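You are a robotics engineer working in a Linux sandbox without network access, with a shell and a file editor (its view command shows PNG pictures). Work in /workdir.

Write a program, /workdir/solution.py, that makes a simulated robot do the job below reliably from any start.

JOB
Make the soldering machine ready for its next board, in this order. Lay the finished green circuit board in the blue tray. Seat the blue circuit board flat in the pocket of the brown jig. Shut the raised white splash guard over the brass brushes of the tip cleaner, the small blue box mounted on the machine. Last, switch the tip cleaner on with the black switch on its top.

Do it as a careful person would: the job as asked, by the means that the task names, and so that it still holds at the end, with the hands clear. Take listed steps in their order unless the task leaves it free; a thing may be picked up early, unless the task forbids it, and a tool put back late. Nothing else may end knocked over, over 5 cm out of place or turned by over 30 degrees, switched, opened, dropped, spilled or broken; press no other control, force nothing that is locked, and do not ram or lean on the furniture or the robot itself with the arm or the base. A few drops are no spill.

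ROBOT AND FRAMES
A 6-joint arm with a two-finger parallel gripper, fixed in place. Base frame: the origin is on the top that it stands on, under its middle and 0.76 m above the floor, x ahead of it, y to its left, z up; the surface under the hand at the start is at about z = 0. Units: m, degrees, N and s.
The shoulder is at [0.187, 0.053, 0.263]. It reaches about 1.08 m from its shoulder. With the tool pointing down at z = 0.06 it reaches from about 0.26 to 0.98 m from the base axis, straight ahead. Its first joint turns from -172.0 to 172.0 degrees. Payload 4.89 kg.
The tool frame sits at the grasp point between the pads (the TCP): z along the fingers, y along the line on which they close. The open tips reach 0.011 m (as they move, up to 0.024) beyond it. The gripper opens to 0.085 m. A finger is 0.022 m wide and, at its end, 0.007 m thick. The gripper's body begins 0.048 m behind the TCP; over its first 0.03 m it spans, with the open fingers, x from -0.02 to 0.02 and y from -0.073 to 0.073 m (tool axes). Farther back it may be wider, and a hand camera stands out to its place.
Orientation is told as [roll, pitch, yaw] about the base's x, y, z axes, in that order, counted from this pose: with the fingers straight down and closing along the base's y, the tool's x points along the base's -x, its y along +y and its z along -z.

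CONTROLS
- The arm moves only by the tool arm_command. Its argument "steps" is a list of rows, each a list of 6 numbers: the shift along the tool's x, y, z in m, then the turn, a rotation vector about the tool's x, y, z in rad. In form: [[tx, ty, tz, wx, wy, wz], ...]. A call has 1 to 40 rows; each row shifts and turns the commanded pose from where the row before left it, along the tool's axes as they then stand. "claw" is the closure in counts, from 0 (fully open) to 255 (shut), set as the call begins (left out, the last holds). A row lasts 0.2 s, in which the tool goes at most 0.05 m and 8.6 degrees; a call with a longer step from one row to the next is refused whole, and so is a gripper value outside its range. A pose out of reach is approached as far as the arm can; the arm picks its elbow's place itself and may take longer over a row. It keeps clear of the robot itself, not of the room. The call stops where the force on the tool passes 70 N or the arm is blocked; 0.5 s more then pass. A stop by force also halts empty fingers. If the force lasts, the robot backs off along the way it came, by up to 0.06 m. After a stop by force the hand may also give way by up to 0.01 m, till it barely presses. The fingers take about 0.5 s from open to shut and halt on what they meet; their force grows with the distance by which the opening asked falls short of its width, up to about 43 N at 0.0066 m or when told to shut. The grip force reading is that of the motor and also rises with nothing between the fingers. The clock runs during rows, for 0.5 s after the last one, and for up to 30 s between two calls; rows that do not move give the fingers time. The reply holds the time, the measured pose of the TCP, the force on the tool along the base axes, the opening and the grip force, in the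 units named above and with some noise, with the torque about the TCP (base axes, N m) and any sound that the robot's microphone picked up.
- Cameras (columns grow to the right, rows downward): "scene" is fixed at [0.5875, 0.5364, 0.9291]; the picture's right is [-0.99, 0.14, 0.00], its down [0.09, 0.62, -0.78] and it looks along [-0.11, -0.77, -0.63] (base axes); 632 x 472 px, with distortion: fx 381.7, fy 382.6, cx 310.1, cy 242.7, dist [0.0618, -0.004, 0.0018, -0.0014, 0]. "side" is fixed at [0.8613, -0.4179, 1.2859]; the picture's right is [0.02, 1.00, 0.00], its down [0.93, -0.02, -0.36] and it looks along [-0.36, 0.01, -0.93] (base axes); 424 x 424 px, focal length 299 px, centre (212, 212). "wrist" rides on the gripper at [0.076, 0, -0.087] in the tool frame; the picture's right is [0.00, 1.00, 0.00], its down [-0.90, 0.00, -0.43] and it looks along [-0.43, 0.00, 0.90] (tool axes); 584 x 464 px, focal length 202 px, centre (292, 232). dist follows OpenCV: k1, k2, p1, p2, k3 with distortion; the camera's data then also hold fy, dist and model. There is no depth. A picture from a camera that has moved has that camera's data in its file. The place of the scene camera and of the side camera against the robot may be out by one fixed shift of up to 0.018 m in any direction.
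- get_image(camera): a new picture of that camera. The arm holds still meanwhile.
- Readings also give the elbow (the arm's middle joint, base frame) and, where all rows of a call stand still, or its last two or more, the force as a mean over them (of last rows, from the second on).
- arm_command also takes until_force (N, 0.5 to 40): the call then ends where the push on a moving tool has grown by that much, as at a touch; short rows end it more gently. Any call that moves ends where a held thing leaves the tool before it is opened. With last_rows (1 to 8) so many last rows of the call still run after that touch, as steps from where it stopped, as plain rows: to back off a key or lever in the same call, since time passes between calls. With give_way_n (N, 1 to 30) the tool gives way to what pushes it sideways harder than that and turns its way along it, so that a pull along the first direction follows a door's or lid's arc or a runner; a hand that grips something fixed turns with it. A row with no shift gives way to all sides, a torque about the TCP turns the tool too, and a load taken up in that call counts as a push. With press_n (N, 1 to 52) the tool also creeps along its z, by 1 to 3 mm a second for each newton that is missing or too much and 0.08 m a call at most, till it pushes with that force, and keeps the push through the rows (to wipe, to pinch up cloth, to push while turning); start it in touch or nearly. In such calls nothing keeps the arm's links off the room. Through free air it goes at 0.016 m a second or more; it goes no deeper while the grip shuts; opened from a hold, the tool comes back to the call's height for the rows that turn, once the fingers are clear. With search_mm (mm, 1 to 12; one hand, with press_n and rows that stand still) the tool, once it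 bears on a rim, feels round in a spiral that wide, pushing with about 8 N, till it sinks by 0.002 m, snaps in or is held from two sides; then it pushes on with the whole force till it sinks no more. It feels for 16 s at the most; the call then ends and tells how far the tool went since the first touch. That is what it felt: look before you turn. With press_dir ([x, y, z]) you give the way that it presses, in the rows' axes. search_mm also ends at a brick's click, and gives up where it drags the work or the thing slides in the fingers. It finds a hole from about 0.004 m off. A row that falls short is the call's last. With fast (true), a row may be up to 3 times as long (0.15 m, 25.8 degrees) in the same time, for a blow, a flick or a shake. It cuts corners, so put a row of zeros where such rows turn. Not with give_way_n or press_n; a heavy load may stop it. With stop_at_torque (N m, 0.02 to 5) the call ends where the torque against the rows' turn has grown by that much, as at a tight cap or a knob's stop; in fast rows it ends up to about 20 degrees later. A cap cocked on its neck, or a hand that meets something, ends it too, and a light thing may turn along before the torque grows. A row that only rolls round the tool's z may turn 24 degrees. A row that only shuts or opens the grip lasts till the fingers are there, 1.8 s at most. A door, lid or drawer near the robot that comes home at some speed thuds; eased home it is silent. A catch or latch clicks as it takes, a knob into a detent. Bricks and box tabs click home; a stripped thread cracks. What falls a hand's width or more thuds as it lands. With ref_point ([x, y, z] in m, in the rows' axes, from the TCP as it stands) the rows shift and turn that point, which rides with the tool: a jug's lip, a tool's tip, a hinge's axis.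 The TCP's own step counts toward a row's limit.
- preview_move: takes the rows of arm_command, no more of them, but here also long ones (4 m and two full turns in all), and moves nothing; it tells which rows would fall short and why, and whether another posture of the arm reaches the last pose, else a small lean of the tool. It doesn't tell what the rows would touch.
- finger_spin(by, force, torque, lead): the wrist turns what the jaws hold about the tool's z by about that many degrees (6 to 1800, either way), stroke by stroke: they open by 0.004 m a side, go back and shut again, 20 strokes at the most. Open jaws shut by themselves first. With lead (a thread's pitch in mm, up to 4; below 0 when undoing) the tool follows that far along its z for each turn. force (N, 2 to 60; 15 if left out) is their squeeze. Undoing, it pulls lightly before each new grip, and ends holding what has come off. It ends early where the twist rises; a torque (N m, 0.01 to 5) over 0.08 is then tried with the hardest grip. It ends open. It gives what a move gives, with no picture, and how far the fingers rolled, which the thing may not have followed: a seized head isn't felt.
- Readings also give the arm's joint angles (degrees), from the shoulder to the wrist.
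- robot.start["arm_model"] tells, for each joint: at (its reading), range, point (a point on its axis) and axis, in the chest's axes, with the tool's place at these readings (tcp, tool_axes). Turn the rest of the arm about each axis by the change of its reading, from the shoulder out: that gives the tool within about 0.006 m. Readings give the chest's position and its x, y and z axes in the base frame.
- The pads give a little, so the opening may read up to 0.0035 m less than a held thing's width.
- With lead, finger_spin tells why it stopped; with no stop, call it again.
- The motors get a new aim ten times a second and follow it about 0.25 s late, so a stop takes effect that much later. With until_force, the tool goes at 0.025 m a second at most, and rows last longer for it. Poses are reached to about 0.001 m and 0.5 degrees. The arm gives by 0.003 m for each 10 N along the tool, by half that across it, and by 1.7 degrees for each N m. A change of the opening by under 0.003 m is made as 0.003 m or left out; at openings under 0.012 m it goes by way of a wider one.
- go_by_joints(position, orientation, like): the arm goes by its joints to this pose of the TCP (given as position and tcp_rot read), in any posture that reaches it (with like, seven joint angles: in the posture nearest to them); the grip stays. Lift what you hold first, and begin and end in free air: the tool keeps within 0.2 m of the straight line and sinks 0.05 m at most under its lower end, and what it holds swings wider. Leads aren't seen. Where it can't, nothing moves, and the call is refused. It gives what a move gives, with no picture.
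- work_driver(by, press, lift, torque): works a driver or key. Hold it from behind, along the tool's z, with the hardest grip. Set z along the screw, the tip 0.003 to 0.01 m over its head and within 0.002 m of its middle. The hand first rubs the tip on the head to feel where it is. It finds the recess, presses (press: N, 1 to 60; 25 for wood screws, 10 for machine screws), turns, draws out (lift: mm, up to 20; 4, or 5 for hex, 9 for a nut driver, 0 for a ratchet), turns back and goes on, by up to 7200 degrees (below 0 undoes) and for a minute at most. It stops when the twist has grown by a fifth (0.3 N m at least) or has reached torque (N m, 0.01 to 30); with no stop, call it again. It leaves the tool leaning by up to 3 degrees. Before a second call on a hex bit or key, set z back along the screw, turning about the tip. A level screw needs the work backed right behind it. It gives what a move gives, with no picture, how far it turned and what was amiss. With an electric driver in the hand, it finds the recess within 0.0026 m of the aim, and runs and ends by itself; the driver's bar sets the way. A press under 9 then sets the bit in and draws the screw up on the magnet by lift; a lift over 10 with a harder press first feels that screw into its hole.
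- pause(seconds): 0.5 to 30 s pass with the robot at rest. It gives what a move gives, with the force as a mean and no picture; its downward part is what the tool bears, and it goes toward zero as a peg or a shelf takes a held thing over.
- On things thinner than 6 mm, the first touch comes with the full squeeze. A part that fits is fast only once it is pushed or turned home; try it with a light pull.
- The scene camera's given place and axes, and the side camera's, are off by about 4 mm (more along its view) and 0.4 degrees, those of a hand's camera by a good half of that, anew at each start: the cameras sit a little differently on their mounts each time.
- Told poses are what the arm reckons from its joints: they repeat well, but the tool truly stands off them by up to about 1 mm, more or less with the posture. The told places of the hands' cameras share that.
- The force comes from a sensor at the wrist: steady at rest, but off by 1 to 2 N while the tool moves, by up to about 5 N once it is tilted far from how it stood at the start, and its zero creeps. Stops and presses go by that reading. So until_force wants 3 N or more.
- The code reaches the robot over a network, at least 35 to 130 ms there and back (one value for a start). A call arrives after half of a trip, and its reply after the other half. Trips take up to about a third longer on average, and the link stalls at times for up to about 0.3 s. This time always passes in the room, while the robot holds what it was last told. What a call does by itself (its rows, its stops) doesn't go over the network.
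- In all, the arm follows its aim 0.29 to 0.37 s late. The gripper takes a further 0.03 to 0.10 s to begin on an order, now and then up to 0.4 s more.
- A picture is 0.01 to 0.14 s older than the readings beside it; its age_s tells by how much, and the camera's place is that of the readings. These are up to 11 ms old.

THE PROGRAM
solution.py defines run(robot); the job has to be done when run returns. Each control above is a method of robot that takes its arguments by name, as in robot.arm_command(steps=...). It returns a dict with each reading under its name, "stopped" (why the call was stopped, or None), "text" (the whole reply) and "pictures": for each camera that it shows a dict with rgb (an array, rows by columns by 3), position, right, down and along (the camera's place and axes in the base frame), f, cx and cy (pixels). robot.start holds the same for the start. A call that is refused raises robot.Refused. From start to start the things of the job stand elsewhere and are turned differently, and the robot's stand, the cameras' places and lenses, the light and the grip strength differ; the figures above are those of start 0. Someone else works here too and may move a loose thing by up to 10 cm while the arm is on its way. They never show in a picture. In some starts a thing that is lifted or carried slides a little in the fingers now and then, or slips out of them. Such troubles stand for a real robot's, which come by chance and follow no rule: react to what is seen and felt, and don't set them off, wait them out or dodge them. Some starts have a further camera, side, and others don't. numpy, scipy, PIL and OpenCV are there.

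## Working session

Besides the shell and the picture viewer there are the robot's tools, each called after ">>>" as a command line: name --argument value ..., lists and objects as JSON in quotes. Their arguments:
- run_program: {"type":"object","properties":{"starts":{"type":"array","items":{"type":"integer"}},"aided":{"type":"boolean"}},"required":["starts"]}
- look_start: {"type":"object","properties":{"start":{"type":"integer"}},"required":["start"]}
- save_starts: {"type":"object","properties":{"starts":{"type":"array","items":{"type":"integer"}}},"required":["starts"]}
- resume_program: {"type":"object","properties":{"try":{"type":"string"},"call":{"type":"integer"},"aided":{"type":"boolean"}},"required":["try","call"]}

Start 0 reads:
t: 0.0
position: [0.3264, -0.2901, 0.5939]
tcp_rot: [0.0, 0.0, 0.1]
ft_force: [0.0, 0.0, 0.0]
wrist_torque: [0.0, 0.0, 0.0]
grip_width: 0.0852
grasp_force: 0.0
joint angles: [-67.3, -12.1, 0.0, 78.5, 66.4, 90.0, -67.4]
elbow: [0.0319, 0.085, 0.6789]
chest position: [-0.0, -0.0, 0.2631]
chest axes: [[1.0, 0.0, 0.0], [0.0, 1.0, 0.0], [0.0, 0.0, 1.0]]
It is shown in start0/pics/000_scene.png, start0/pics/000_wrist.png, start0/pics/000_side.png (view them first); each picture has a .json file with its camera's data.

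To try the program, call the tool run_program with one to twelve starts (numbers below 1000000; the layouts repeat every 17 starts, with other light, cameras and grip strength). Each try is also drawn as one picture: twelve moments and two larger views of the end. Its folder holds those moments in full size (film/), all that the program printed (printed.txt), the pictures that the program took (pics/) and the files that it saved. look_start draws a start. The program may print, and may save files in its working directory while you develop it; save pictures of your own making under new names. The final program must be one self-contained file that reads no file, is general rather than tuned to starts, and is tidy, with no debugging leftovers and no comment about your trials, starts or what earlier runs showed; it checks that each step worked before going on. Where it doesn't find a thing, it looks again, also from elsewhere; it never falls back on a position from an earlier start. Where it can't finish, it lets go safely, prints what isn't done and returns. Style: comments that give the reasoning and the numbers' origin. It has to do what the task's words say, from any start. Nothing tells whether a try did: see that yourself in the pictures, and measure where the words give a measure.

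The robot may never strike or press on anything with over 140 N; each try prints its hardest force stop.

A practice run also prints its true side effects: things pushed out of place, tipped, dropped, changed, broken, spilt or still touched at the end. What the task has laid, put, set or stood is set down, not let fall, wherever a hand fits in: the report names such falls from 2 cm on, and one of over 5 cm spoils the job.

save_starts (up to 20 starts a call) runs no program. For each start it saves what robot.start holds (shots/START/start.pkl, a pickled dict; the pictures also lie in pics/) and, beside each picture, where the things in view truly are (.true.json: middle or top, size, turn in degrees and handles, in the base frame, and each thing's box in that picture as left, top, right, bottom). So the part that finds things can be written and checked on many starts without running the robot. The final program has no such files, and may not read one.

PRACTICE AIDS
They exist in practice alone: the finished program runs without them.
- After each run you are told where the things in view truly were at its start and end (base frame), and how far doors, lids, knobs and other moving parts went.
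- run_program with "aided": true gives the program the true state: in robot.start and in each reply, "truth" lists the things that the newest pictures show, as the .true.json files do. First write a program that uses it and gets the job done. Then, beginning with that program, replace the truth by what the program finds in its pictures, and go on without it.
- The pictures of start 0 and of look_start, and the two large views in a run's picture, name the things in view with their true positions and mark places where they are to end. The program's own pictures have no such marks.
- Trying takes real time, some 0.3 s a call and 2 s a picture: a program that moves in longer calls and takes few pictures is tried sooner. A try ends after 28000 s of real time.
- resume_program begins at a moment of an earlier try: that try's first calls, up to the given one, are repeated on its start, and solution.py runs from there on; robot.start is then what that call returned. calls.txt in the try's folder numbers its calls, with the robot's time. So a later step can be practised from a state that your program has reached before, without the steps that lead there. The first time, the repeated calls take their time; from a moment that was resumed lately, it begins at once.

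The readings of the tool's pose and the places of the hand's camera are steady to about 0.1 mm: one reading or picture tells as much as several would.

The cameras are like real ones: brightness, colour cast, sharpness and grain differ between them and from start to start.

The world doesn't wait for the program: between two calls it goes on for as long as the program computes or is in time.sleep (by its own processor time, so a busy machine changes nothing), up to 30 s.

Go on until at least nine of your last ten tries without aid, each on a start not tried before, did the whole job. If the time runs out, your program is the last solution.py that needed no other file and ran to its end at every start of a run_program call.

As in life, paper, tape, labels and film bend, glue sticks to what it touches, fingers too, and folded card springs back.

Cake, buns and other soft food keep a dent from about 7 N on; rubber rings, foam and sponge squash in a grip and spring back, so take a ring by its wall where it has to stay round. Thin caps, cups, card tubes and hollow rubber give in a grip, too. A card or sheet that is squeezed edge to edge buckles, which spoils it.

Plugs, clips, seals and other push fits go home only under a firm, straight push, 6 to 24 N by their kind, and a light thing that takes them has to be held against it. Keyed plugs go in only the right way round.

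```bash
cd /workdir; ls -laR . | head -50; cat start0/pics/*.json; nproc; free -g; python3 -c "import cv2, scipy, numpy, PIL; print(cv2.__version__, scipy.__version__, numpy.__version__, PIL.__version__)"; python3 --version
```

```text
.:
total 16
drwxr-xr-x  4 agent agent 4096 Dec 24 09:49 .
drwxr-xr-x 22 root  root  4096 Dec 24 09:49 ..
drwxr-xr-x  2 agent agent 4096 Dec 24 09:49 pics
drwxr-xr-x  3 agent agent 4096 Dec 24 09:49 start0

./pics:
total 8
drwxr-xr-x 2 agent agent 4096 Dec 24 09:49 .
drwxr-xr-x 4 agent agent 4096 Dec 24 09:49 ..

./start0:
total 12
drwxr-xr-x 3 agent agent 4096 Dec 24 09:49 .
drwxr-xr-x 4 agent agent 4096 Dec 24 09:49 ..
drwxr-xr-x 2 agent agent 4096 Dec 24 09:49 pics

./start0/pics:
total 1040
drwxr-xr-x 2 agent agent   4096 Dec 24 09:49 .
drwxr-xr-x 3 agent agent   4096 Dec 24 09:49 ..
-rw-r--r-- 1 agent agent    276 Jan  1  1970 000_scene.json
-rw-r--r-- 1 agent agent 396305 Jan  1  1970 000_scene.png
-rw-r--r-- 1 agent agent    197 Jan  1  1970 000_side.json
-rw-r--r-- 1 agent agent 291561 Jan  1  1970 000_side.png
-rw-r--r-- 1 agent agent    197 Jan  1  1970 000_wrist.json
-rw-r--r-- 1 agent agent 349407 Jan  1  1970 000_wrist.png
{"position": [0.5875, 0.5364, 0.9291], "right": [-0.9902, 0.1399, 0.0], "down": [0.0881, 0.6235, -0.7769], "along": [-0.1087, -0.7692, -0.6297], "f": 381.7, "cx": 310.1, "cy": 242.7, "fy": 382.6, "dist": [0.0618, -0.004, 0.0018, -0.0014, 0], "model": "radial", "age_s": 0.086}{"position": [0.8613, -0.4179, 1.2859], "right": [0.0199, 0.9998, 0.0], "down": [0.932, -0.0186, -0.3619], "along": [-0.3619, 0.0072, -0.9322], "f": 299.2, "cx": 212.0, "cy": 212.0, "age_s": 0.099}{"position": [0.2517, -0.2888, 0.6808], "right": [-0.0015, 1.0, -0.0001], "down": [0.9032, 0.0014, 0.4292], "along": [0.4292, 0.0006, -0.9032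], "f": 201.7, "cx": 292.0, "cy": 232.0, "age_s": 0.079}2
               total        used        free      shared  buff/cache   available
Mem:               3           0           3           0           0           3
Swap:              0           0           0
4.12.0 1.16.1 2.3.5 12.3.0
Python 3.13.15
```

View /workdir/start0/pics/000_scene.png

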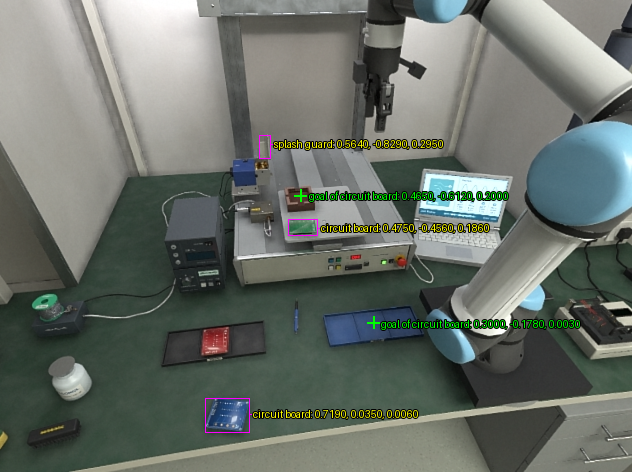

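View /workdir/start0/pics/000_wrist.png

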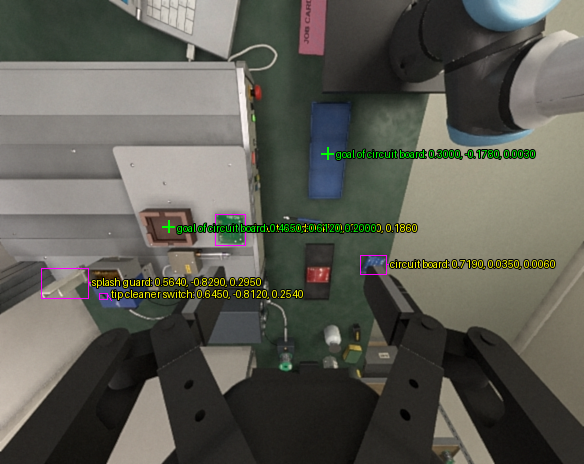

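View /workdir/start0/pics/000_side.png

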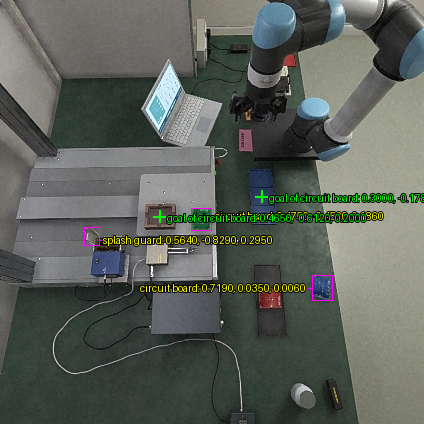

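>>> save_starts --starts '[0,1,2,3,4,5,6,7,8,9,10,11,12,13,14,15,16]'

```text
shots/0: start.pkl, pics/000_scene.true.json, pics/000_wrist.true.json, pics/000_side.true.json
shots/1: start.pkl, pics/000_scene.true.json, pics/000_wrist.true.json, pics/000_side.true.json
shots/2: start.pkl, pics/000_scene.true.json, pics/000_wrist.true.json, pics/000_side.true.json
shots/3: start.pkl, pics/000_scene.true.json, pics/000_wrist.true.json, pics/000_side.true.json
shots/4: start.pkl, pics/000_scene.true.json, pics/000_wrist.true.json, pics/000_side.true.json
shots/5: start.pkl, pics/000_scene.true.json, pics/000_wrist.true.json, pics/000_side.true.json
shots/6: start.pkl, pics/000_scene.true.json, pics/000_wrist.true.json, pics/000_side.true.json
shots/7: start.pkl, pics/000_scene.true.json, pics/000_wrist.true.json, pics/000_side.true.json
shots/8: start.pkl, pics/000_scene.true.json, pics/000_wrist.true.json, pics/000_side.true.json
shots/9: start.pkl, pics/000_scene.true.json, pics/000_wrist.true.json, pics/000_side.true.json
shots/10: start.pkl, pics/000_scene.true.json, pics/000_wrist.true.json, pics/000_side.true.json
shots/11: start.pkl, pics/000_scene.true.json, pics/000_wrist.true.json, pics/000_side.true.json
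shots/12: start.pkl, pics/000_scene.true.json, pics/000_wrist.true.json, pics/000_side.true.json
shots/13: start.pkl, pics/000_scene.true.json, pics/000_wrist.true.json, pics/000_side.true.json
shots/14: start.pkl, pics/000_scene.true.json, pics/000_wrist.true.json, pics/000_side.true.json
shots/15: start.pkl, pics/000_scene.true.json, pics/000_wrist.true.json, pics/000_side.true.json
shots/16: start.pkl, pics/000_scene.true.json, pics/000_wrist.true.json, pics/000_side.true.json
```

```bash
cd /workdir; ls shots/0 shots/0/pics shots/1/pics; for f in shots/0/pics/*.true.json; do echo $f; cat $f; echo; done; python3 -c "
import pickle
s=pickle.load(open('shots/0/start.pkl','rb'))
for k,v in s.items():
    if k=='pictures':
        for c,p in v.items(): print(c,{a:(b if a!='rgb' else b.shape) for a,b in p.items()})
    else: print(k,repr(v))
"
```

```text
shots/0:
pics
start.pkl

shots/0/pics:
000_scene.json
000_scene.png
000_scene.true.json
000_side.json
000_side.png
000_side.true.json
000_wrist.json
000_wrist.png
000_wrist.true.json

shots/1/pics:
000_scene.json
000_scene.png
000_scene.true.json
000_side.json
000_side.png
000_side.true.json
000_wrist.json
000_wrist.png
000_wrist.true.json
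shots/0/pics/000_scene.true.json
{"time_s": 0.0, "things": [{"name": "circuit board", "centre": [0.475, -0.456, 0.186], "size": [0.072, 0.088, 0.012], "yaw": -94.0, "tilt": 0, "foot_top_z": [0.18, 0.192], "box": [288, 219, 317, 235]}, {"name": "blue board tray", "top": [0.3, -0.178, 0.003], "size": [0.272, 0.106], "yaw": -180.0}, {"name": "circuit board", "centre": [0.719, 0.035, 0.006], "size": [0.072, 0.088, 0.012], "yaw": 75.0, "tilt": 0, "foot_top_z": [0.0, 0.012], "box": [205, 398, 249, 432]}, {"name": "jig pocket", "top": [0.465, -0.612, 0.2], "size": [0.074, 0.09], "yaw": -180.0}, {"name": "splash guard", "centre": [0.564, -0.829, 0.295], "handles": [[0.56, -0.833, 0.342]], "moves": "turns", "axis": [1.0, 0.0, 0.0], "pivot": [0.57, -0.832, 0.256], "now": 90.0, "shut_open": [0.0, 105.0], "box": [259, 135, 270, 158]}, {"name": "tip cleaner switch", "centre": [0.645, -0.812, 0.254], "handles": [[0.646, -0.812, 0.257]], "moves": "turns", "axis": [0.0, -1.0, 0.0], "pivot": [0.645, -0.812, 0.252], "now": -12.0, "shut_open": [-12.0, 12.0]}]}
shots/0/pics/000_side.true.json
{"time_s": 0.0, "things": [{"name": "circuit board", "centre": [0.475, -0.456, 0.186], "size": [0.072, 0.088, 0.012], "yaw": -94.0, "tilt": 0, "foot_top_z": [0.18, 0.192], "box": [191, 208, 211, 230]}, {"name": "blue board tray", "top": [0.3, -0.178, 0.003], "size": [0.272, 0.106], "yaw": -180.0}, {"name": "circuit board", "centre": [0.719, 0.035, 0.006], "size": [0.072, 0.088, 0.012], "yaw": 75.0, "tilt": 0, "foot_top_z": [0.0, 0.012], "box": [312, 275, 332, 300]}, {"name": "jig pocket", "top": [0.465, -0.612, 0.2], "size": [0.074, 0.09], "yaw": -180.0}, {"name": "splash guard", "centre": [0.564, -0.829, 0.295], "handles": [[0.56, -0.833, 0.342]], "moves": "turns", "axis": [1.0, 0.0, 0.0], "pivot": [0.57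, -0.832, 0.256], "now": 90.0, "shut_open": [0.0, 105.0], "box": [84, 227, 99, 245]}, {"name": "tip cleaner switch", "centre": [0.645, -0.812, 0.254], "handles": [[0.646, -0.812, 0.257]], "moves": "turns", "axis": [0.0, -1.0, 0.0], "pivot": [0.645, -0.812, 0.252], "now": -12.0, "shut_open": [-12.0, 12.0]}]}
shots/0/pics/000_wrist.true.json
{"time_s": 0.0, "things": [{"name": "circuit board", "centre": [0.475, -0.456, 0.186], "size": [0.072, 0.088, 0.012], "yaw": -94.0, "tilt": 0, "foot_top_z": [0.18, 0.192], "box": [215, 214, 245, 245]}, {"name": "blue board tray", "top": [0.3, -0.178, 0.003], "size": [0.272, 0.106], "yaw": -180.0}, {"name": "circuit board", "centre": [0.719, 0.035, 0.006], "size": [0.072, 0.088, 0.012], "yaw": 75.0, "tilt": 0, "foot_top_z": [0.0, 0.012], "box": [360, 255, 386, 274]}, {"name": "jig pocket", "top": [0.465, -0.612, 0.2], "size": [0.074, 0.09], "yaw": -180.0}, {"name": "splash guard", "centre": [0.564, -0.829, 0.295], "handles": [[0.56, -0.833, 0.342]], "moves": "turns", "axis": [1.0, 0.0, 0.0], "pivot": [0.57, -0.832, 0.256], "now": 90.0, "shut_open": [0.0, 105.0], "box": [41, 268, 88, 298]}, {"name": "tip cleaner switch", "centre": [0.645, -0.812, 0.254], "handles": [[0.646, -0.812, 0.257]], "moves": "turns", "axis": [0.0, -1.0, 0.0], "pivot": [0.645, -0.812, 0.252], "now": -12.0, "shut_open": [-12.0, 12.0], "box": [99, 293, 107, 299]}]}
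stopped None
text 't: 0.0\nposition: [0.3264, -0.2901, 0.5939]\ntcp_rot: [0.0, 0.0, 0.1]\nft_force: [0.0, 0.0, 0.0]\nwrist_torque: [0.0, 0.0, 0.0]\ngrip_width: 0.0852\ngrasp_force: 0.0\njoint angles: [-67.3, -12.1, 0.0, 78.5, 66.4, 90.0, -67.4]\nelbow: [0.0319, 0.085, 0.6789]\nchest position: [-0.0, -0.0, 0.2631]\nchest axes: [[1.0, 0.0, 0.0], [0.0, 1.0, 0.0], [0.0, 0.0, 1.0]]'
t 0.0
position [0.3264, -0.2901, 0.5939]
tcp_rot [0.0, 0.0, 0.1]
ft_force [0.0, 0.0, 0.0]
wrist_torque [0.0, 0.0, 0.0]
grip_width 0.0852
grasp_force 0.0
joint angles [-67.3, -12.1, 0.0, 78.5, 66.4, 90.0, -67.4]
elbow [0.0319, 0.085, 0.6789]
chest position [-0.0, -0.0, 0.2631]
chest axes [[1.0, 0.0, 0.0], [0.0, 1.0, 0.0], [0.0, 0.0, 1.0]]
scene {'position': array([0.5875, 0.5364, 0.9291]), 'right': array([-0.9902,  0.1399,  0.    ]), 'down': array([ 0.0881,  0.6235, -0.7769]), 'along': array([-0.1087, -0.7692, -0.6297]), 'f': 381.7, 'cx': 310.1, 'cy': 242.7, 'fy': 382.6, 'dist': array([ 0.0618, -0.004 ,  0.0018, -0.0014,  0.    ]), 'model': 'radial', 'age_s': 0.086, 'rgb': (472, 632, 3)}
wrist {'position': array([ 0.2517, -0.2888,  0.6808]), 'right': array([-1.5e-03,  1.0e+00, -1.0e-04]), 'down': array([0.9032, 0.0014, 0.4292]), 'along': array([ 4.292e-01,  6.000e-04, -9.032e-01]), 'f': 201.7, 'cx': 292.0, 'cy': 232.0, 'age_s': 0.079, 'rgb': (464, 584, 3)}
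side {'position': array([ 0.8613, -0.4179,  1.2859]), 'right': array([0.0199, 0.9998, 0.    ]), 'down': array([ 0.932 , -0.0186, -0.3619]), 'along': array([-0.3619,  0.0072, -0.9322]), 'f': 299.2, 'cx': 212.0, 'cy': 212.0, 'age_s': 0.099, 'rgb': (424, 424, 3)}
arm_model {'at': [-67.33, -12.06, 0.0, 78.46, 66.41, 90.04, -67.39], 'range': [[-170.0, 170.0], [-95.0, 112.0], [0.0, 0.0], [2.0, 164.0], [-66.0, 273.0], [-170.0, 170.0], [-175.0, 175.0]], 'point': [[0.06, 0.0, 0.0], [0.1873, 0.0532, 0.0], [0.1873, 0.0532, 0.0], [0.0322, 0.0847, 0.4157], [0.1707, -0.2468, 0.5726], [0.2879, -0.1979, 0.5726], [0.3263, -0.2902, 0.4726]], 'axis': [[0.0, 0.0, 1.0], [0.9227, 0.3854, 0.0], [0.0, 0.0, 0.0], [0.9227, 0.3854, 0.0], [-0.9227, -0.3854, 0.0], [-0.3854, 0.9227, -0.0003], [-0.0005, -0.0005, -1.0]], 'slides': [False, False, False, False, False, False, False], 'tcp': [0.3263, -0.2902, 0.3306], 'tool_axes': [[-1.0, -0.0011, 0.0005], [-0.0011, 1.0, -0.0005], [-0.0005, -0.0005, -1.0]]}
```

```bash
cd /workdir; cat > summ.py <<'E'
import pickle, json, glob, sys
import numpy as np
for i in sorted(int(x.split('/')[1]) for x in glob.glob('shots/*')):
    s=pickle.load(open(f'shots/{i}/start.pkl','rb'))
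    print('==',i, s['position'], s['tcp_rot'], s['joint angles'], s['chest position'], list(s['pictures']))
    seen={}
    for f in sorted(glob.glob(f'shots/{i}/pics/*.true.json')):
        for t in json.load(open(f))['things']:
            t.pop('box',None)
            seen[json.dumps(t)]=1
    for k in seen: 
        t=json.loads(k)
        print('   ',t['name'], {a:b for a,b in t.items() if a not in('name','moves','tilt')})
    for c,p in s['pictures'].items(): print('      ',c,p['position'],p['along'],p['f'],p['rgb'].shape)
E
python3 summ.py
```

```text
== 0 [0.3264, -0.2901, 0.5939] [0.0, 0.0, 0.1] [-67.3, -12.1, 0.0, 78.5, 66.4, 90.0, -67.4] [-0.0, -0.0, 0.2631] ['scene', 'wrist', 'side']
    circuit board {'centre': [0.475, -0.456, 0.186], 'size': [0.072, 0.088, 0.012], 'yaw': -94.0, 'foot_top_z': [0.18, 0.192]}
    blue board tray {'top': [0.3, -0.178, 0.003], 'size': [0.272, 0.106], 'yaw': -180.0}
    circuit board {'centre': [0.719, 0.035, 0.006], 'size': [0.072, 0.088, 0.012], 'yaw': 75.0, 'foot_top_z': [0.0, 0.012]}
    jig pocket {'top': [0.465, -0.612, 0.2], 'size': [0.074, 0.09], 'yaw': -180.0}
    splash guard {'centre': [0.564, -0.829, 0.295], 'handles': [[0.56, -0.833, 0.342]], 'axis': [1.0, 0.0, 0.0], 'pivot': [0.57, -0.832, 0.256], 'now': 90.0, 'shut_open': [0.0, 105.0]}
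    tip cleaner switch {'centre': [0.645, -0.812, 0.254], 'handles': [[0.646, -0.812, 0.257]], 'axis': [0.0, -1.0, 0.0], 'pivot': [0.645, -0.812, 0.252], 'now': -12.0, 'shut_open': [-12.0, 12.0]}
       scene [0.5875 0.5364 0.9291] [-0.1087 -0.7692 -0.6297] 381.7 (472, 632, 3)
       wrist [ 0.2517 -0.2888  0.6808] [ 4.292e-01  6.000e-04 -9.032e-01] 201.7 (464, 584, 3)
       side [ 0.8613 -0.4179  1.2859] [-0.3619  0.0072 -0.9322] 299.2 (424, 424, 3)
== 1 [0.3896, 0.2708, 0.573] [0.1, 0.1, -0.1] [21.0, -8.7, 0.0, 79.0, 70.3, 89.9, 21.1] [-0.0001, 0.0001, 0.2629] ['scene', 'wrist', 'side']
    circuit board {'centre': [0.619, -0.023, 0.186], 'size': [0.072, 0.088, 0.012], 'yaw': -163.0, 'foot_top_z': [0.18, 0.192]}
    blue board tray {'top': [0.334, 0.09, 0.003], 'size': [0.272, 0.106], 'yaw': -135.0}
    circuit board {'centre': [0.517, 0.525, 0.006], 'size': [0.072, 0.088, 0.012], 'yaw': -69.0, 'foot_top_z': [0.0, 0.012]}
    jig pocket {'top': [0.761, -0.104, 0.2], 'size': [0.074, 0.09], 'yaw': -135.0}
    splash guard {'centre': [0.985, -0.187, 0.295], 'handles': [[0.985, -0.193, 0.342]], 'axis': [0.71, 0.71, 0.0], 'pivot': [0.991, -0.185, 0.256], 'now': 90.0, 'shut_open': [0.0, 105.0]}
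    tip cleaner switch {'centre': [1.031, -0.118, 0.254], 'handles': [[1.031, -0.117, 0.257]], 'axis': [0.71, -0.71, 0.0], 'pivot': [1.03, -0.118, 0.252], 'now': -12.0, 'shut_open': [-12.0, 12.0]}
       scene [ 1.0249 -0.4869  1.0337] [-0.3222  0.5981 -0.7338] 468.6 (472, 632, 3)
       wrist [0.3162 0.27   0.6604] [ 4.294e-01  2.000e-04 -9.030e-01] 201.7 (464, 584, 3)
       side [ 0.6325 -0.0183  1.344 ] [ 0.0583  0.0459 -0.9972] 353.3 (424, 424, 3)
== 2 [0.4691, -0.0695, 0.6072] [0.0, -0.1, 0.0] [-28.5, -8.5, 0.0, 73.5, 65.0, 90.0, -28.5] [0.0002, 0.0, 0.263] ['scene', 'wrist', 'side']
    circuit board {'centre': [0.704, -0.252, 0.186], 'size': [0.072, 0.088, 0.012], 'yaw': -40.0, 'foot_top_z': [0.18, 0.192]}
    blue board tray {'top': [0.321, 0.103, 0.003], 'size': [0.272, 0.106], 'yaw': -135.0}
    circuit board {'centre': [0.341, 0.361, 0.006], 'size': [0.072, 0.088, 0.012], 'yaw': -95.0, 'foot_top_z': [0.0, 0.012]}
    jig pocket {'top': [0.761, -0.104, 0.2], 'size': [0.074, 0.09], 'yaw': -135.0}
    splash guard {'centre': [0.985, -0.187, 0.295], 'handles': [[0.985, -0.193, 0.342]], 'axis': [0.71, 0.71, 0.0], 'pivot': [0.991, -0.185, 0.256], 'now': 90.0, 'shut_open': [0.0, 105.0]}
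       scene [0.2787 0.8206 1.0394] [ 0.2287 -0.6688 -0.7074] 407.1 (472, 632, 3)
       wrist [ 0.3948 -0.0708  0.6942] [ 0.4321  0.0012 -0.9018] 201.7 (464, 584, 3)
       side [0.3752 0.2582 1.3587] [ 0.2049 -0.1614 -0.9654] 294.0 (424, 424, 3)
== 3 [0.3072, 0.2369, 0.5925] [0.0, 0.0, 0.0] [20.8, -19.0, 0.0, 83.4, 64.4, 90.0, 20.8] [0.0001, -0.0001, 0.2632] ['scene', 'wrist', 'side']
    circuit board {'centre': [0.616, -0.06, 0.186], 'size': [0.072, 0.088, 0.012], 'yaw': 108.0, 'foot_top_z': [0.18, 0.192]}
    blue board tray {'top': [0.4, 0.067, 0.003], 'size': [0.272, 0.106], 'yaw': -135.0}
    circuit board {'centre': [0.347, 0.334, 0.006], 'size': [0.072, 0.088, 0.012], 'yaw': 30.0, 'foot_top_z': [0.0, 0.012]}
    jig pocket {'top': [0.761, -0.104, 0.2], 'size': [0.074, 0.09], 'yaw': -135.0}
    splash guard {'centre': [0.985, -0.188, 0.295], 'handles': [[0.985, -0.193, 0.342]], 'axis': [0.71, 0.71, 0.0], 'pivot': [0.991, -0.185, 0.256], 'now': 90.0, 'shut_open': [0.0, 105.0]}
    tip cleaner switch {'centre': [1.031, -0.118, 0.254], 'handles': [[1.031, -0.117, 0.257]], 'axis': [0.71, -0.71, 0.0], 'pivot': [1.03, -0.118, 0.252], 'now': -12.0, 'shut_open': [-12.0, 12.0]}
       scene [0.8735 0.6758 1.1095] [-0.2334 -0.5903 -0.7727] 431.0 (472, 632, 3)
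       wrist [0.2294 0.2362 0.6795] [ 4.309e-01 -5.000e-04 -9.024e-01] 201.7 (464, 584, 3)
       side [0.5092 0.2672 1.3482] [ 0.1248 -0.1908 -0.9737] 323.3 (424, 424, 3)
== 4 [0.2204, -0.4219, 0.5514] [-0.1, 0.0, 0.0] [-86.4, -6.2, 0.0, 80.2, 74.1, 90.0, -86.4] [0.0002, -0.0002, 0.2631] ['scene', 'wrist', 'side']
    circuit board {'centre': [0.425, -0.461, 0.186], 'size': [0.072, 0.088, 0.012], 'yaw': -152.0, 'foot_top_z': [0.18, 0.192]}
    blue board tray {'top': [0.243, -0.235, 0.003], 'size': [0.272, 0.106], 'yaw': 180.0}
    circuit board {'centre': [0.672, 0.04, 0.006], 'size': [0.072, 0.088, 0.012], 'yaw': -123.0, 'foot_top_z': [0.0, 0.012]}
    jig pocket {'top': [0.464, -0.612, 0.2], 'size': [0.074, 0.09], 'yaw': 180.0}
    splash guard {'centre': [0.564, -0.83, 0.295], 'handles': [[0.56, -0.833, 0.342]], 'axis': [1.0, 0.0, 0.0], 'pivot': [0.57, -0.832, 0.256], 'now': 90.0, 'shut_open': [0.0, 105.0]}
    tip cleaner switch {'centre': [0.645, -0.812, 0.254], 'handles': [[0.646, -0.812, 0.257]], 'axis': [0.0, -1.0, 0.0], 'pivot': [0.645, -0.812, 0.252], 'now': -12.0, 'shut_open': [-12.0, 12.0]}
    sliding table {'centre': [0.4, -0.554, 0.169], 'axis': [0.0, -1.0, 0.0], 'now': 0.0, 'shut_open': [0.0, 0.38]}
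       scene [ 1.0203 -0.7102  1.1086] [-0.5447  0.272  -0.7933] 504.7 (472, 632, 3)
       wrist [ 0.1441 -0.4235  0.639 ] [ 4.305e-01 -2.000e-04 -9.026e-01] 201.7 (464, 584, 3)
       side [0.6773 0.0322 1.3017] [-0.1247 -0.3615 -0.924 ] 312.1 (424, 424, 3)
== 5 [0.2085, -0.4259, 0.5365] [0.0, 0.0, 0.0] [-88.1, -6.8, 0.0, 83.0, 76.2, 90.0, -88.1] [-0.0001, -0.0, 0.2629] ['scene', 'wrist', 'side']
    circuit board {'centre': [0.335, -0.442, 0.186], 'size': [0.072, 0.088, 0.012], 'yaw': -91.0, 'foot_top_z': [0.18, 0.192]}
    blue board tray {'top': [0.3, -0.18, 0.003], 'size': [0.272, 0.106], 'yaw': -180.0}
    circuit board {'centre': [0.581, 0.027, 0.006], 'size': [0.072, 0.088, 0.012], 'yaw': 96.0, 'foot_top_z': [0.0, 0.012]}
    jig pocket {'top': [0.465, -0.612, 0.2], 'size': [0.074, 0.09], 'yaw': -180.0}
    splash guard {'centre': [0.564, -0.829, 0.295], 'handles': [[0.56, -0.833, 0.342]], 'axis': [1.0, 0.0, 0.0], 'pivot': [0.57, -0.832, 0.256], 'now': 90.0, 'shut_open': [0.0, 105.0]}
    tip cleaner switch {'centre': [0.645, -0.812, 0.254], 'handles': [[0.646, -0.812, 0.257]], 'axis': [0.0, -1.0, 0.0], 'pivot': [0.645, -0.812, 0.252], 'now': -12.0, 'shut_open': [-12.0, 12.0]}
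    sliding table {'centre': [0.4, -0.553, 0.169], 'axis': [0.0, -1.0, 0.0], 'now': 0.0, 'shut_open': [0.0, 0.38]}
       scene [ 1.2733 -0.4091  0.951 ] [-0.7848 -0.0182 -0.6195] 430.0 (472, 632, 3)
       wrist [ 0.1346 -0.4269  0.6236] [ 0.4306 -0.0023 -0.9026] 201.7 (464, 584, 3)
       side [ 0.5616 -0.2556  1.3741] [-0.0592 -0.1273 -0.9901] 357.2 (424, 424, 3)
== 6 [0.3851, 0.2763, 0.5518] [0.1, 0.0, 0.0] [22.0, -9.6, 0.0, 83.0, 73.5, 90.0, 22.0] [0.0, 0.0002, 0.2631] ['scene', 'wrist', 'side']
    circuit board {'centre': [0.777, -0.039, 0.186], 'size': [0.072, 0.088, 0.012], 'yaw': -117.0, 'foot_top_z': [0.18, 0.192]}
    blue board tray {'top': [0.548, -0.301, 0.003], 'size': [0.272, 0.106], 'yaw': -45.0}
    circuit board {'centre': [0.28, -0.317, 0.006], 'size': [0.072, 0.088, 0.012], 'yaw': -168.0, 'foot_top_z': [0.0, 0.012]}
    jig pocket {'top': [0.741, 0.125, 0.2], 'size': [0.074, 0.09], 'yaw': -45.0}
    splash guard {'centre': [0.824, 0.349, 0.295], 'handles': [[0.829, 0.349, 0.342]], 'axis': [-0.71, 0.71, 0.0], 'pivot': [0.822, 0.355, 0.256], 'now': 90.0, 'shut_open': [0.0, 105.0]}
    tip cleaner switch {'centre': [0.754, 0.394, 0.254], 'handles': [[0.754, 0.395, 0.257]], 'axis': [0.71, 0.71, 0.0], 'pivot': [0.754, 0.394, 0.252], 'now': -12.0, 'shut_open': [-12.0, 12.0]}
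    soldering station {'centre': [0.427, 0.303, 0.169], 'size': [0.145, 0.243, 0.112], 'yaw': -45.0, 'foot_top_z': [0.112, 0.225]}
       scene [ 1.2833 -0.1924  1.0091] [-0.6709  0.2716 -0.69  ] 514.8 (472, 632, 3)
       wrist [0.3088 0.2743 0.6388] [ 4.312e-01  3.000e-04 -9.023e-01] 201.7 (464, 584, 3)
       side [ 0.5616 -0.2648  1.3467] [-0.0839  0.2768 -0.9573] 345.1 (424, 424, 3)
== 7 [0.0408, -0.4651, 0.5386] [0.0, 0.0, -0.1] [-109.1, -4.7, 0.0, 80.8, 76.2, 90.0, -109.0] [-0.0002, 0.0001, 0.2629] ['scene', 'wrist', 'side']
    circuit board {'centre': [0.415, -0.462, 0.186], 'size': [0.072, 0.088, 0.012], 'yaw': 36.0, 'foot_top_z': [0.18, 0.192]}
    blue board tray {'top': [0.3, -0.144, 0.003], 'size': [0.272, 0.106], 'yaw': -180.0}
    circuit board {'centre': [0.784, 0.006, 0.006], 'size': [0.072, 0.088, 0.012], 'yaw': -46.0, 'foot_top_z': [0.0, 0.012]}
    jig pocket {'top': [0.465, -0.612, 0.2], 'size': [0.074, 0.09], 'yaw': -180.0}
    splash guard {'centre': [0.564, -0.829, 0.295], 'handles': [[0.56, -0.833, 0.342]], 'axis': [1.0, 0.0, 0.0], 'pivot': [0.57, -0.832, 0.256], 'now': 90.0, 'shut_open': [0.0, 105.0]}
       scene [0.6873 0.5223 0.9077] [-0.2123 -0.7443 -0.6332] 368.6 (472, 632, 3)
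       wrist [-0.0332 -0.4652  0.6256] [ 0.4294 -0.0023 -0.9032] 201.7 (464, 584, 3)
       side [ 0.8113 -0.3399  1.3113] [-0.3202 -0.0962 -0.9425] 311.8 (424, 424, 3)
== 8 [0.2129, -0.4234, 0.5338] [0.0, 0.0, 0.0] [-87.4, -6.9, 0.0, 83.5, 76.6, 90.0, -87.5] [0.0001, 0.0, 0.2629] ['scene', 'wrist', 'side']
    circuit board {'centre': [0.408, -0.466, 0.186], 'size': [0.072, 0.088, 0.012], 'yaw': -88.0, 'foot_top_z': [0.18, 0.192]}
    blue board tray {'top': [0.236, -0.235, 0.003], 'size': [0.272, 0.106], 'yaw': -180.0}
    circuit board {'centre': [0.781, -0.109, 0.006], 'size': [0.072, 0.088, 0.012], 'yaw': -117.0, 'foot_top_z': [0.0, 0.012]}
    jig pocket {'top': [0.465, -0.612, 0.2], 'size': [0.074, 0.09], 'yaw': -180.0}
    splash guard {'centre': [0.564, -0.829, 0.295], 'handles': [[0.56, -0.833, 0.342]], 'axis': [1.0, 0.0, 0.0], 'pivot': [0.57, -0.832, 0.256], 'now': 90.0, 'shut_open': [0.0, 105.0]}
    sliding table {'centre': [0.4, -0.553, 0.169], 'axis': [0.0, -1.0, 0.0], 'now': 0.0, 'shut_open': [0.0, 0.38]}
       scene [0.8095 0.3628 0.9   ] [-0.3182 -0.6906 -0.6495] 370.7 (472, 632, 3)
       wrist [ 0.1389 -0.4252  0.621 ] [ 4.302e-01  7.000e-04 -9.028e-01] 201.7 (464, 584, 3)
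       side [ 0.8151 -0.392   1.2581] [-0.2755 -0.0874 -0.9573] 333.1 (424, 424, 3)
== 9 [0.3422, -0.288, 0.5392] [0.0, 0.0, 0.0] [-65.0, -13.3, 0.0, 87.8, 74.5, 90.0, -65.0] [0.0002, -0.0, 0.2628] ['scene', 'wrist', 'side']
    circuit board {'centre': [0.534, -0.199, 0.186], 'size': [0.072, 0.088, 0.012], 'yaw': 120.0, 'foot_top_z': [0.18, 0.192]}
    blue board tray {'top': [0.344, 0.011, 0.003], 'size': [0.272, 0.106], 'yaw': -135.0}
    circuit board {'centre': [0.306, 0.391, 0.006], 'size': [0.072, 0.088, 0.012], 'yaw': 33.0, 'foot_top_z': [0.0, 0.012]}
    jig pocket {'top': [0.69, -0.175, 0.2], 'size': [0.074, 0.09], 'yaw': -135.0}
    splash guard {'centre': [0.914, -0.258, 0.295], 'handles': [[0.914, -0.264, 0.342]], 'axis': [0.71, 0.71, 0.0], 'pivot': [0.921, -0.256, 0.256], 'now': 90.0, 'shut_open': [0.0, 105.0]}
    tip cleaner switch {'centre': [0.96, -0.189, 0.254], 'handles': [[0.96, -0.188, 0.257]], 'axis': [0.71, -0.71, 0.0], 'pivot': [0.96, -0.189, 0.252], 'now': -12.0, 'shut_open': [-12.0, 12.0]}
       scene [ 0.7615 -0.6389  1.1267] [-0.1224  0.6047 -0.787 ] 542.1 (472, 632, 3)
       wrist [ 0.2672 -0.2867  0.6266] [ 4.297e-01 -8.000e-04 -9.030e-01] 201.7 (464, 584, 3)
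       side [0.6882 0.085  1.3742] [-0.1923 -0.1307 -0.9726] 315.1 (424, 424, 3)
== 10 [0.4296, 0.2009, 0.5234] [0.0, 0.0, 0.0] [9.9, -11.4, 0.0, 88.8, 77.4, 90.0, 9.9] [-0.0001, 0.0001, 0.2631] ['scene', 'wrist', 'side']
    circuit board {'centre': [0.616, -0.054, 0.186], 'size': [0.072, 0.088, 0.012], 'yaw': -54.0, 'foot_top_z': [0.18, 0.192]}
    blue board tray {'top': [0.325, 0.1, 0.003], 'size': [0.272, 0.106], 'yaw': -135.0}
    circuit board {'centre': [0.439, 0.506, 0.006], 'size': [0.072, 0.088, 0.012], 'yaw': -67.0, 'foot_top_z': [0.0, 0.012]}
    jig pocket {'top': [0.761, -0.104, 0.2], 'size': [0.074, 0.09], 'yaw': -135.0}
    splash guard {'centre': [0.985, -0.188, 0.295], 'handles': [[0.985, -0.193, 0.342]], 'axis': [0.71, 0.71, 0.0], 'pivot': [0.991, -0.185, 0.256], 'now': 90.0, 'shut_open': [0.0, 105.0]}
    tip cleaner switch {'centre': [1.031, -0.118, 0.254], 'handles': [[1.031, -0.117, 0.257]], 'axis': [0.71, -0.71, 0.0], 'pivot': [1.03, -0.118, 0.252], 'now': -12.0, 'shut_open': [-12.0, 12.0]}
       scene [0.9784 0.8907 0.872 ] [-0.3434 -0.7145 -0.6096] 422.6 (472, 632, 3)
       wrist [0.3539 0.199  0.6105] [ 4.304e-01 -1.000e-04 -9.027e-01] 201.7 (464, 584, 3)
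       side [0.6984 0.4231 1.3176] [-0.0318 -0.2801 -0.9595] 338.0 (424, 424, 3)
== 11 [0.402, -0.2071, 0.5316] [0.0, 0.1, 0.0] [-50.8, -14.0, 0.0, 89.5, 75.4, 90.0, -50.8] [0.0001, 0.0, 0.263] ['scene', 'wrist', 'side']
    circuit board {'centre': [0.388, -0.454, 0.186], 'size': [0.072, 0.088, 0.012], 'yaw': 139.0, 'foot_top_z': [0.18, 0.192]}
    blue board tray {'top': [0.22, -0.235, 0.003], 'size': [0.272, 0.106], 'yaw': -180.0}
    circuit board {'centre': [0.488, -0.102, 0.006], 'size': [0.072, 0.088, 0.012], 'yaw': 7.0, 'foot_top_z': [0.0, 0.012]}
    jig pocket {'top': [0.415, -0.612, 0.2], 'size': [0.074, 0.09], 'yaw': -180.0}
    splash guard {'centre': [0.514, -0.829, 0.295], 'handles': [[0.51, -0.833, 0.342]], 'axis': [1.0, 0.0, 0.0], 'pivot': [0.52, -0.832, 0.256], 'now': 90.0, 'shut_open': [0.0, 105.0]}
    tip cleaner switch {'centre': [0.595, -0.812, 0.254], 'handles': [[0.596, -0.812, 0.257]], 'axis': [0.0, -1.0, 0.0], 'pivot': [0.595, -0.812, 0.252], 'now': -12.0, 'shut_open': [-12.0, 12.0]}
       scene [ 1.1553 -0.1075  0.9092] [-0.7095 -0.3155 -0.6302] 452.6 (472, 632, 3)
       wrist [ 0.3276 -0.2062  0.6187] [ 4.294e-01  5.000e-04 -9.032e-01] 201.7 (464, 584, 3)
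       side [ 0.5451 -0.4404  1.3268] [-0.0997 -0.0323 -0.9945] 321.8 (424, 424, 3)
== 12 [0.4613, 0.1096, 0.5586] [0.0, 0.0, 0.0] [-3.5, -10.7, 0.0, 82.9, 72.2, 90.0, -3.5] [0.0, 0.0, 0.263] ['scene', 'wrist', 'side']
    circuit board {'centre': [0.662, -0.1, 0.186], 'size': [0.072, 0.088, 0.012], 'yaw': 166.0, 'foot_top_z': [0.18, 0.192]}
    blue board tray {'top': [0.567, -0.305, 0.003], 'size': [0.272, 0.106], 'yaw': -45.0}
    circuit board {'centre': [0.226, -0.358, 0.006], 'size': [0.072, 0.088, 0.012], 'yaw': -148.0, 'foot_top_z': [0.0, 0.012]}
    jig pocket {'top': [0.67, 0.125, 0.2], 'size': [0.074, 0.09], 'yaw': -45.0}
    splash guard {'centre': [0.753, 0.349, 0.295], 'handles': [[0.759, 0.349, 0.342]], 'axis': [-0.71, 0.71, 0.0], 'pivot': [0.751, 0.355, 0.256], 'now': 90.0, 'shut_open': [0.0, 105.0]}
    tip cleaner switch {'centre': [0.683, 0.394, 0.254], 'handles': [[0.683, 0.395, 0.257]], 'axis': [0.71, 0.71, 0.0], 'pivot': [0.684, 0.394, 0.252], 'now': -12.0, 'shut_open': [-12.0, 12.0]}
    soldering station switch {'centre': [0.301, 0.178, 0.204], 'handles': [[0.298, 0.176, 0.204]], 'axis': [0.0, 0.0, 1.0], 'pivot': [0.302, 0.179, 0.204], 'now': -12.0, 'shut_open': [-12.0, 12.0]}
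    board jig {'centre': [0.67, 0.125, 0.196], 'size': [0.095, 0.114, 0.032], 'yaw': -45.0, 'foot_top_z': [0.18, 0.212]}
    soldering station {'centre': [0.356, 0.303, 0.169], 'size': [0.145, 0.243, 0.112], 'yaw': -45.0, 'foot_top_z': [0.112, 0.225]}
    soldering iron {'centre': [0.527, 0.214, 0.145], 'size': [0.138, 0.198, 0.04], 'yaw': -45.0, 'foot_top_z': [0.125, 0.165]}
    sliding table {'centre': [0.674, 0.038, 0.169], 'axis': [0.71, 0.71, 0.0], 'now': 0.0, 'shut_open': [0.0, 0.38]}
       scene [ 1.2396 -0.1764  1.0307] [-0.6572  0.2409 -0.7142] 482.9 (472, 632, 3)
       wrist [0.3839 0.1109 0.6457] [ 4.293e-01  2.000e-04 -9.032e-01] 201.7 (464, 584, 3)
       side [ 0.6335 -0.0155  1.3635] [-0.1197  0.068  -0.9905] 304.6 (424, 424, 3)
== 13 [0.3428, -0.1815, 0.6055] [0.0, 0.0, 0.0] [-56.2, -19.0, 0.0, 81.2, 62.2, 90.0, -56.2] [0.0001, 0.0, 0.2629] ['scene', 'wrist', 'side']
    circuit board {'centre': [0.694, -0.194, 0.186], 'size': [0.072, 0.088, 0.012], 'yaw': -44.0, 'foot_top_z': [0.18, 0.192]}
    blue board tray {'top': [0.346, 0.078, 0.003], 'size': [0.272, 0.106], 'yaw': -135.0}
    circuit board {'centre': [0.606, 0.534, 0.006], 'size': [0.072, 0.088, 0.012], 'yaw': 177.0, 'foot_top_z': [0.0, 0.012]}
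    jig pocket {'top': [0.761, -0.104, 0.2], 'size': [0.074, 0.09], 'yaw': -135.0}
    splash guard {'centre': [0.985, -0.187, 0.295], 'handles': [[0.985, -0.193, 0.342]], 'axis': [0.71, 0.71, 0.0], 'pivot': [0.991, -0.185, 0.256], 'now': 90.0, 'shut_open': [0.0, 105.0]}
       scene [0.061  0.8175 0.82  ] [ 0.4859 -0.6742 -0.5562] 393.8 (472, 632, 3)
       wrist [ 0.2691 -0.1817  0.6926] [ 0.4308  0.001  -0.9024] 201.7 (464, 584, 3)
       side [0.4664 0.2501 1.3232] [ 0.142  -0.183  -0.9728] 311.8 (424, 424, 3)
== 14 [0.4364, -0.1849, 0.5623] [0.1, 0.1, -0.1] [-44.8, -10.0, 0.0, 81.7, 71.6, 90.0, -44.7] [-0.0, 0.0001, 0.2632] ['scene', 'wrist', 'side']
    circuit board {'centre': [0.61, -0.141, 0.186], 'size': [0.072, 0.088, 0.012], 'yaw': -171.0, 'foot_top_z': [0.18, 0.192]}
    blue board tray {'top': [0.401, 0.069, 0.003], 'size': [0.272, 0.106], 'yaw': -135.0}
    circuit board {'centre': [0.61, 0.602, 0.006], 'size': [0.072, 0.088, 0.012], 'yaw': 177.0, 'foot_top_z': [0.0, 0.012]}
    jig pocket {'top': [0.761, -0.104, 0.2], 'size': [0.074, 0.09], 'yaw': -135.0}
    splash guard {'centre': [0.985, -0.187, 0.295], 'handles': [[0.985, -0.193, 0.342]], 'axis': [0.71, 0.71, 0.0], 'pivot': [0.991, -0.185, 0.256], 'now': 90.0, 'shut_open': [0.0, 105.0]}
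    tip cleaner switch {'centre': [1.031, -0.118, 0.254], 'handles': [[1.031, -0.117, 0.257]], 'axis': [0.71, -0.71, 0.0], 'pivot': [1.03, -0.118, 0.252], 'now': -12.0, 'shut_open': [-12.0, 12.0]}
       scene [1.1074 0.7368 1.0201] [-0.4015 -0.5582 -0.7261] 400.9 (472, 632, 3)
       wrist [ 0.363  -0.1858  0.6496] [ 4.282e-01  3.000e-04 -9.037e-01] 201.7 (464, 584, 3)
       side [ 0.8898 -0.026   1.3079] [-0.2628  0.0309 -0.9643] 308.8 (424, 424, 3)
== 15 [0.4586, -0.2146, 0.5509] [0.0, 0.0, 0.0] [-45.5, -6.1, 0.0, 80.2, 74.2, 90.0, -45.5] [0.0, -0.0001, 0.2629] ['scene', 'wrist', 'side']
    circuit board {'centre': [0.688, -0.192, 0.186], 'size': [0.072, 0.088, 0.012], 'yaw': 147.0, 'foot_top_z': [0.18, 0.192]}
    blue board tray {'top': [0.293, 0.132, 0.003], 'size': [0.272, 0.106], 'yaw': -135.0}
    circuit board {'centre': [0.367, 0.441, 0.006], 'size': [0.072, 0.088, 0.012], 'yaw': -82.0, 'foot_top_z': [0.0, 0.012]}
    jig pocket {'top': [0.761, -0.104, 0.2], 'size': [0.074, 0.09], 'yaw': -135.0}
    splash guard {'centre': [0.985, -0.188, 0.295], 'handles': [[0.985, -0.193, 0.342]], 'axis': [0.71, 0.71, 0.0], 'pivot': [0.991, -0.185, 0.256], 'now': 90.0, 'shut_open': [0.0, 105.0]}
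    tip cleaner switch {'centre': [1.031, -0.118, 0.254], 'handles': [[1.031, -0.117, 0.257]], 'axis': [0.71, -0.71, 0.0], 'pivot': [1.03, -0.118, 0.252], 'now': -12.0, 'shut_open': [-12.0, 12.0]}
       scene [ 1.2323 -0.2811  1.0287] [-0.58    0.2378 -0.7792] 495.3 (472, 632, 3)
       wrist [ 0.3834 -0.2132  0.638 ] [ 4.311e-01 -7.000e-04 -9.023e-01] 201.7 (464, 584, 3)
       side [0.4928 0.355  1.3611] [ 0.1383 -0.2267 -0.9641] 306.0 (424, 424, 3)
== 16 [0.4321, -0.09, 0.5515] [0.0, 0.0, 0.0] [-34.1, -15.6, 0.0, 87.5, 71.9, 90.0, -34.1] [0.0001, -0.0001, 0.2629] ['scene', 'wrist', 'side']
    circuit board {'centre': [0.382, -0.495, 0.186], 'size': [0.072, 0.088, 0.012], 'yaw': -85.0, 'foot_top_z': [0.18, 0.192]}
    blue board tray {'top': [0.3, -0.157, 0.003], 'size': [0.272, 0.106], 'yaw': -180.0}
    circuit board {'centre': [0.837, -0.023, 0.006], 'size': [0.072, 0.088, 0.012], 'yaw': -73.0, 'foot_top_z': [0.0, 0.012]}
    jig pocket {'top': [0.465, -0.612, 0.2], 'size': [0.074, 0.09], 'yaw': -180.0}
    splash guard {'centre': [0.564, -0.829, 0.295], 'handles': [[0.56, -0.833, 0.342]], 'axis': [1.0, 0.0, 0.0], 'pivot': [0.57, -0.832, 0.256], 'now': 90.0, 'shut_open': [0.0, 105.0]}
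    tip cleaner switch {'centre': [0.645, -0.812, 0.254], 'handles': [[0.646, -0.812, 0.257]], 'axis': [0.0, -1.0, 0.0], 'pivot': [0.645, -0.812, 0.252], 'now': -12.0, 'shut_open': [-12.0, 12.0]}
       scene [ 0.1967 -1.0146  1.013 ] [ 0.398   0.5803 -0.7106] 536.0 (472, 632, 3)
       wrist [ 0.3566 -0.092   0.6387] [ 4.300e-01  7.000e-04 -9.028e-01] 201.7 (464, 584, 3)
       side [ 0.4697 -0.1512  1.3212] [ 0.1458 -0.2595 -0.9547] 343.9 (424, 424, 3)
```

```bash
cd /workdir; mkdir -p v; cat > mont.py <<'E'
import sys, cv2, numpy as np
def mont(files,out,cols,size=None):
    ims=[cv2.imread(f) if isinstance(f,str) else f for f in files]
    h=max(i.shape[0] for i in ims); w=max(i.shape[1] for i in ims)
    rows=(len(ims)+cols-1)//cols
    M=np.zeros((rows*h,cols*w,3),np.uint8)
    for k,i in enumerate(ims):
        M[k//cols*h:k//cols*h+i.shape[0],k%cols*w:k%cols*w+i.shape[1]]=i
    if size: M=cv2.resize(M,None,fx=size,fy=size,interpolation=cv2.INTER_CUBIC if size>1 else cv2.INTER_AREA)
    cv2.imwrite(out,M)
if __name__=='__main__':
    mont(sys.argv[3:],sys.argv[1],int(sys.argv[2]))
E
python3 mont.py v/a.png 3 shots/{0,1,2,3,4,5,6,7,8}/pics/000_scene.png; python3 mont.py v/b.png 3 shots/{9,10,11,12,13,14,15,16}/pics/000_scene.png
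```

```text
(no output)
```

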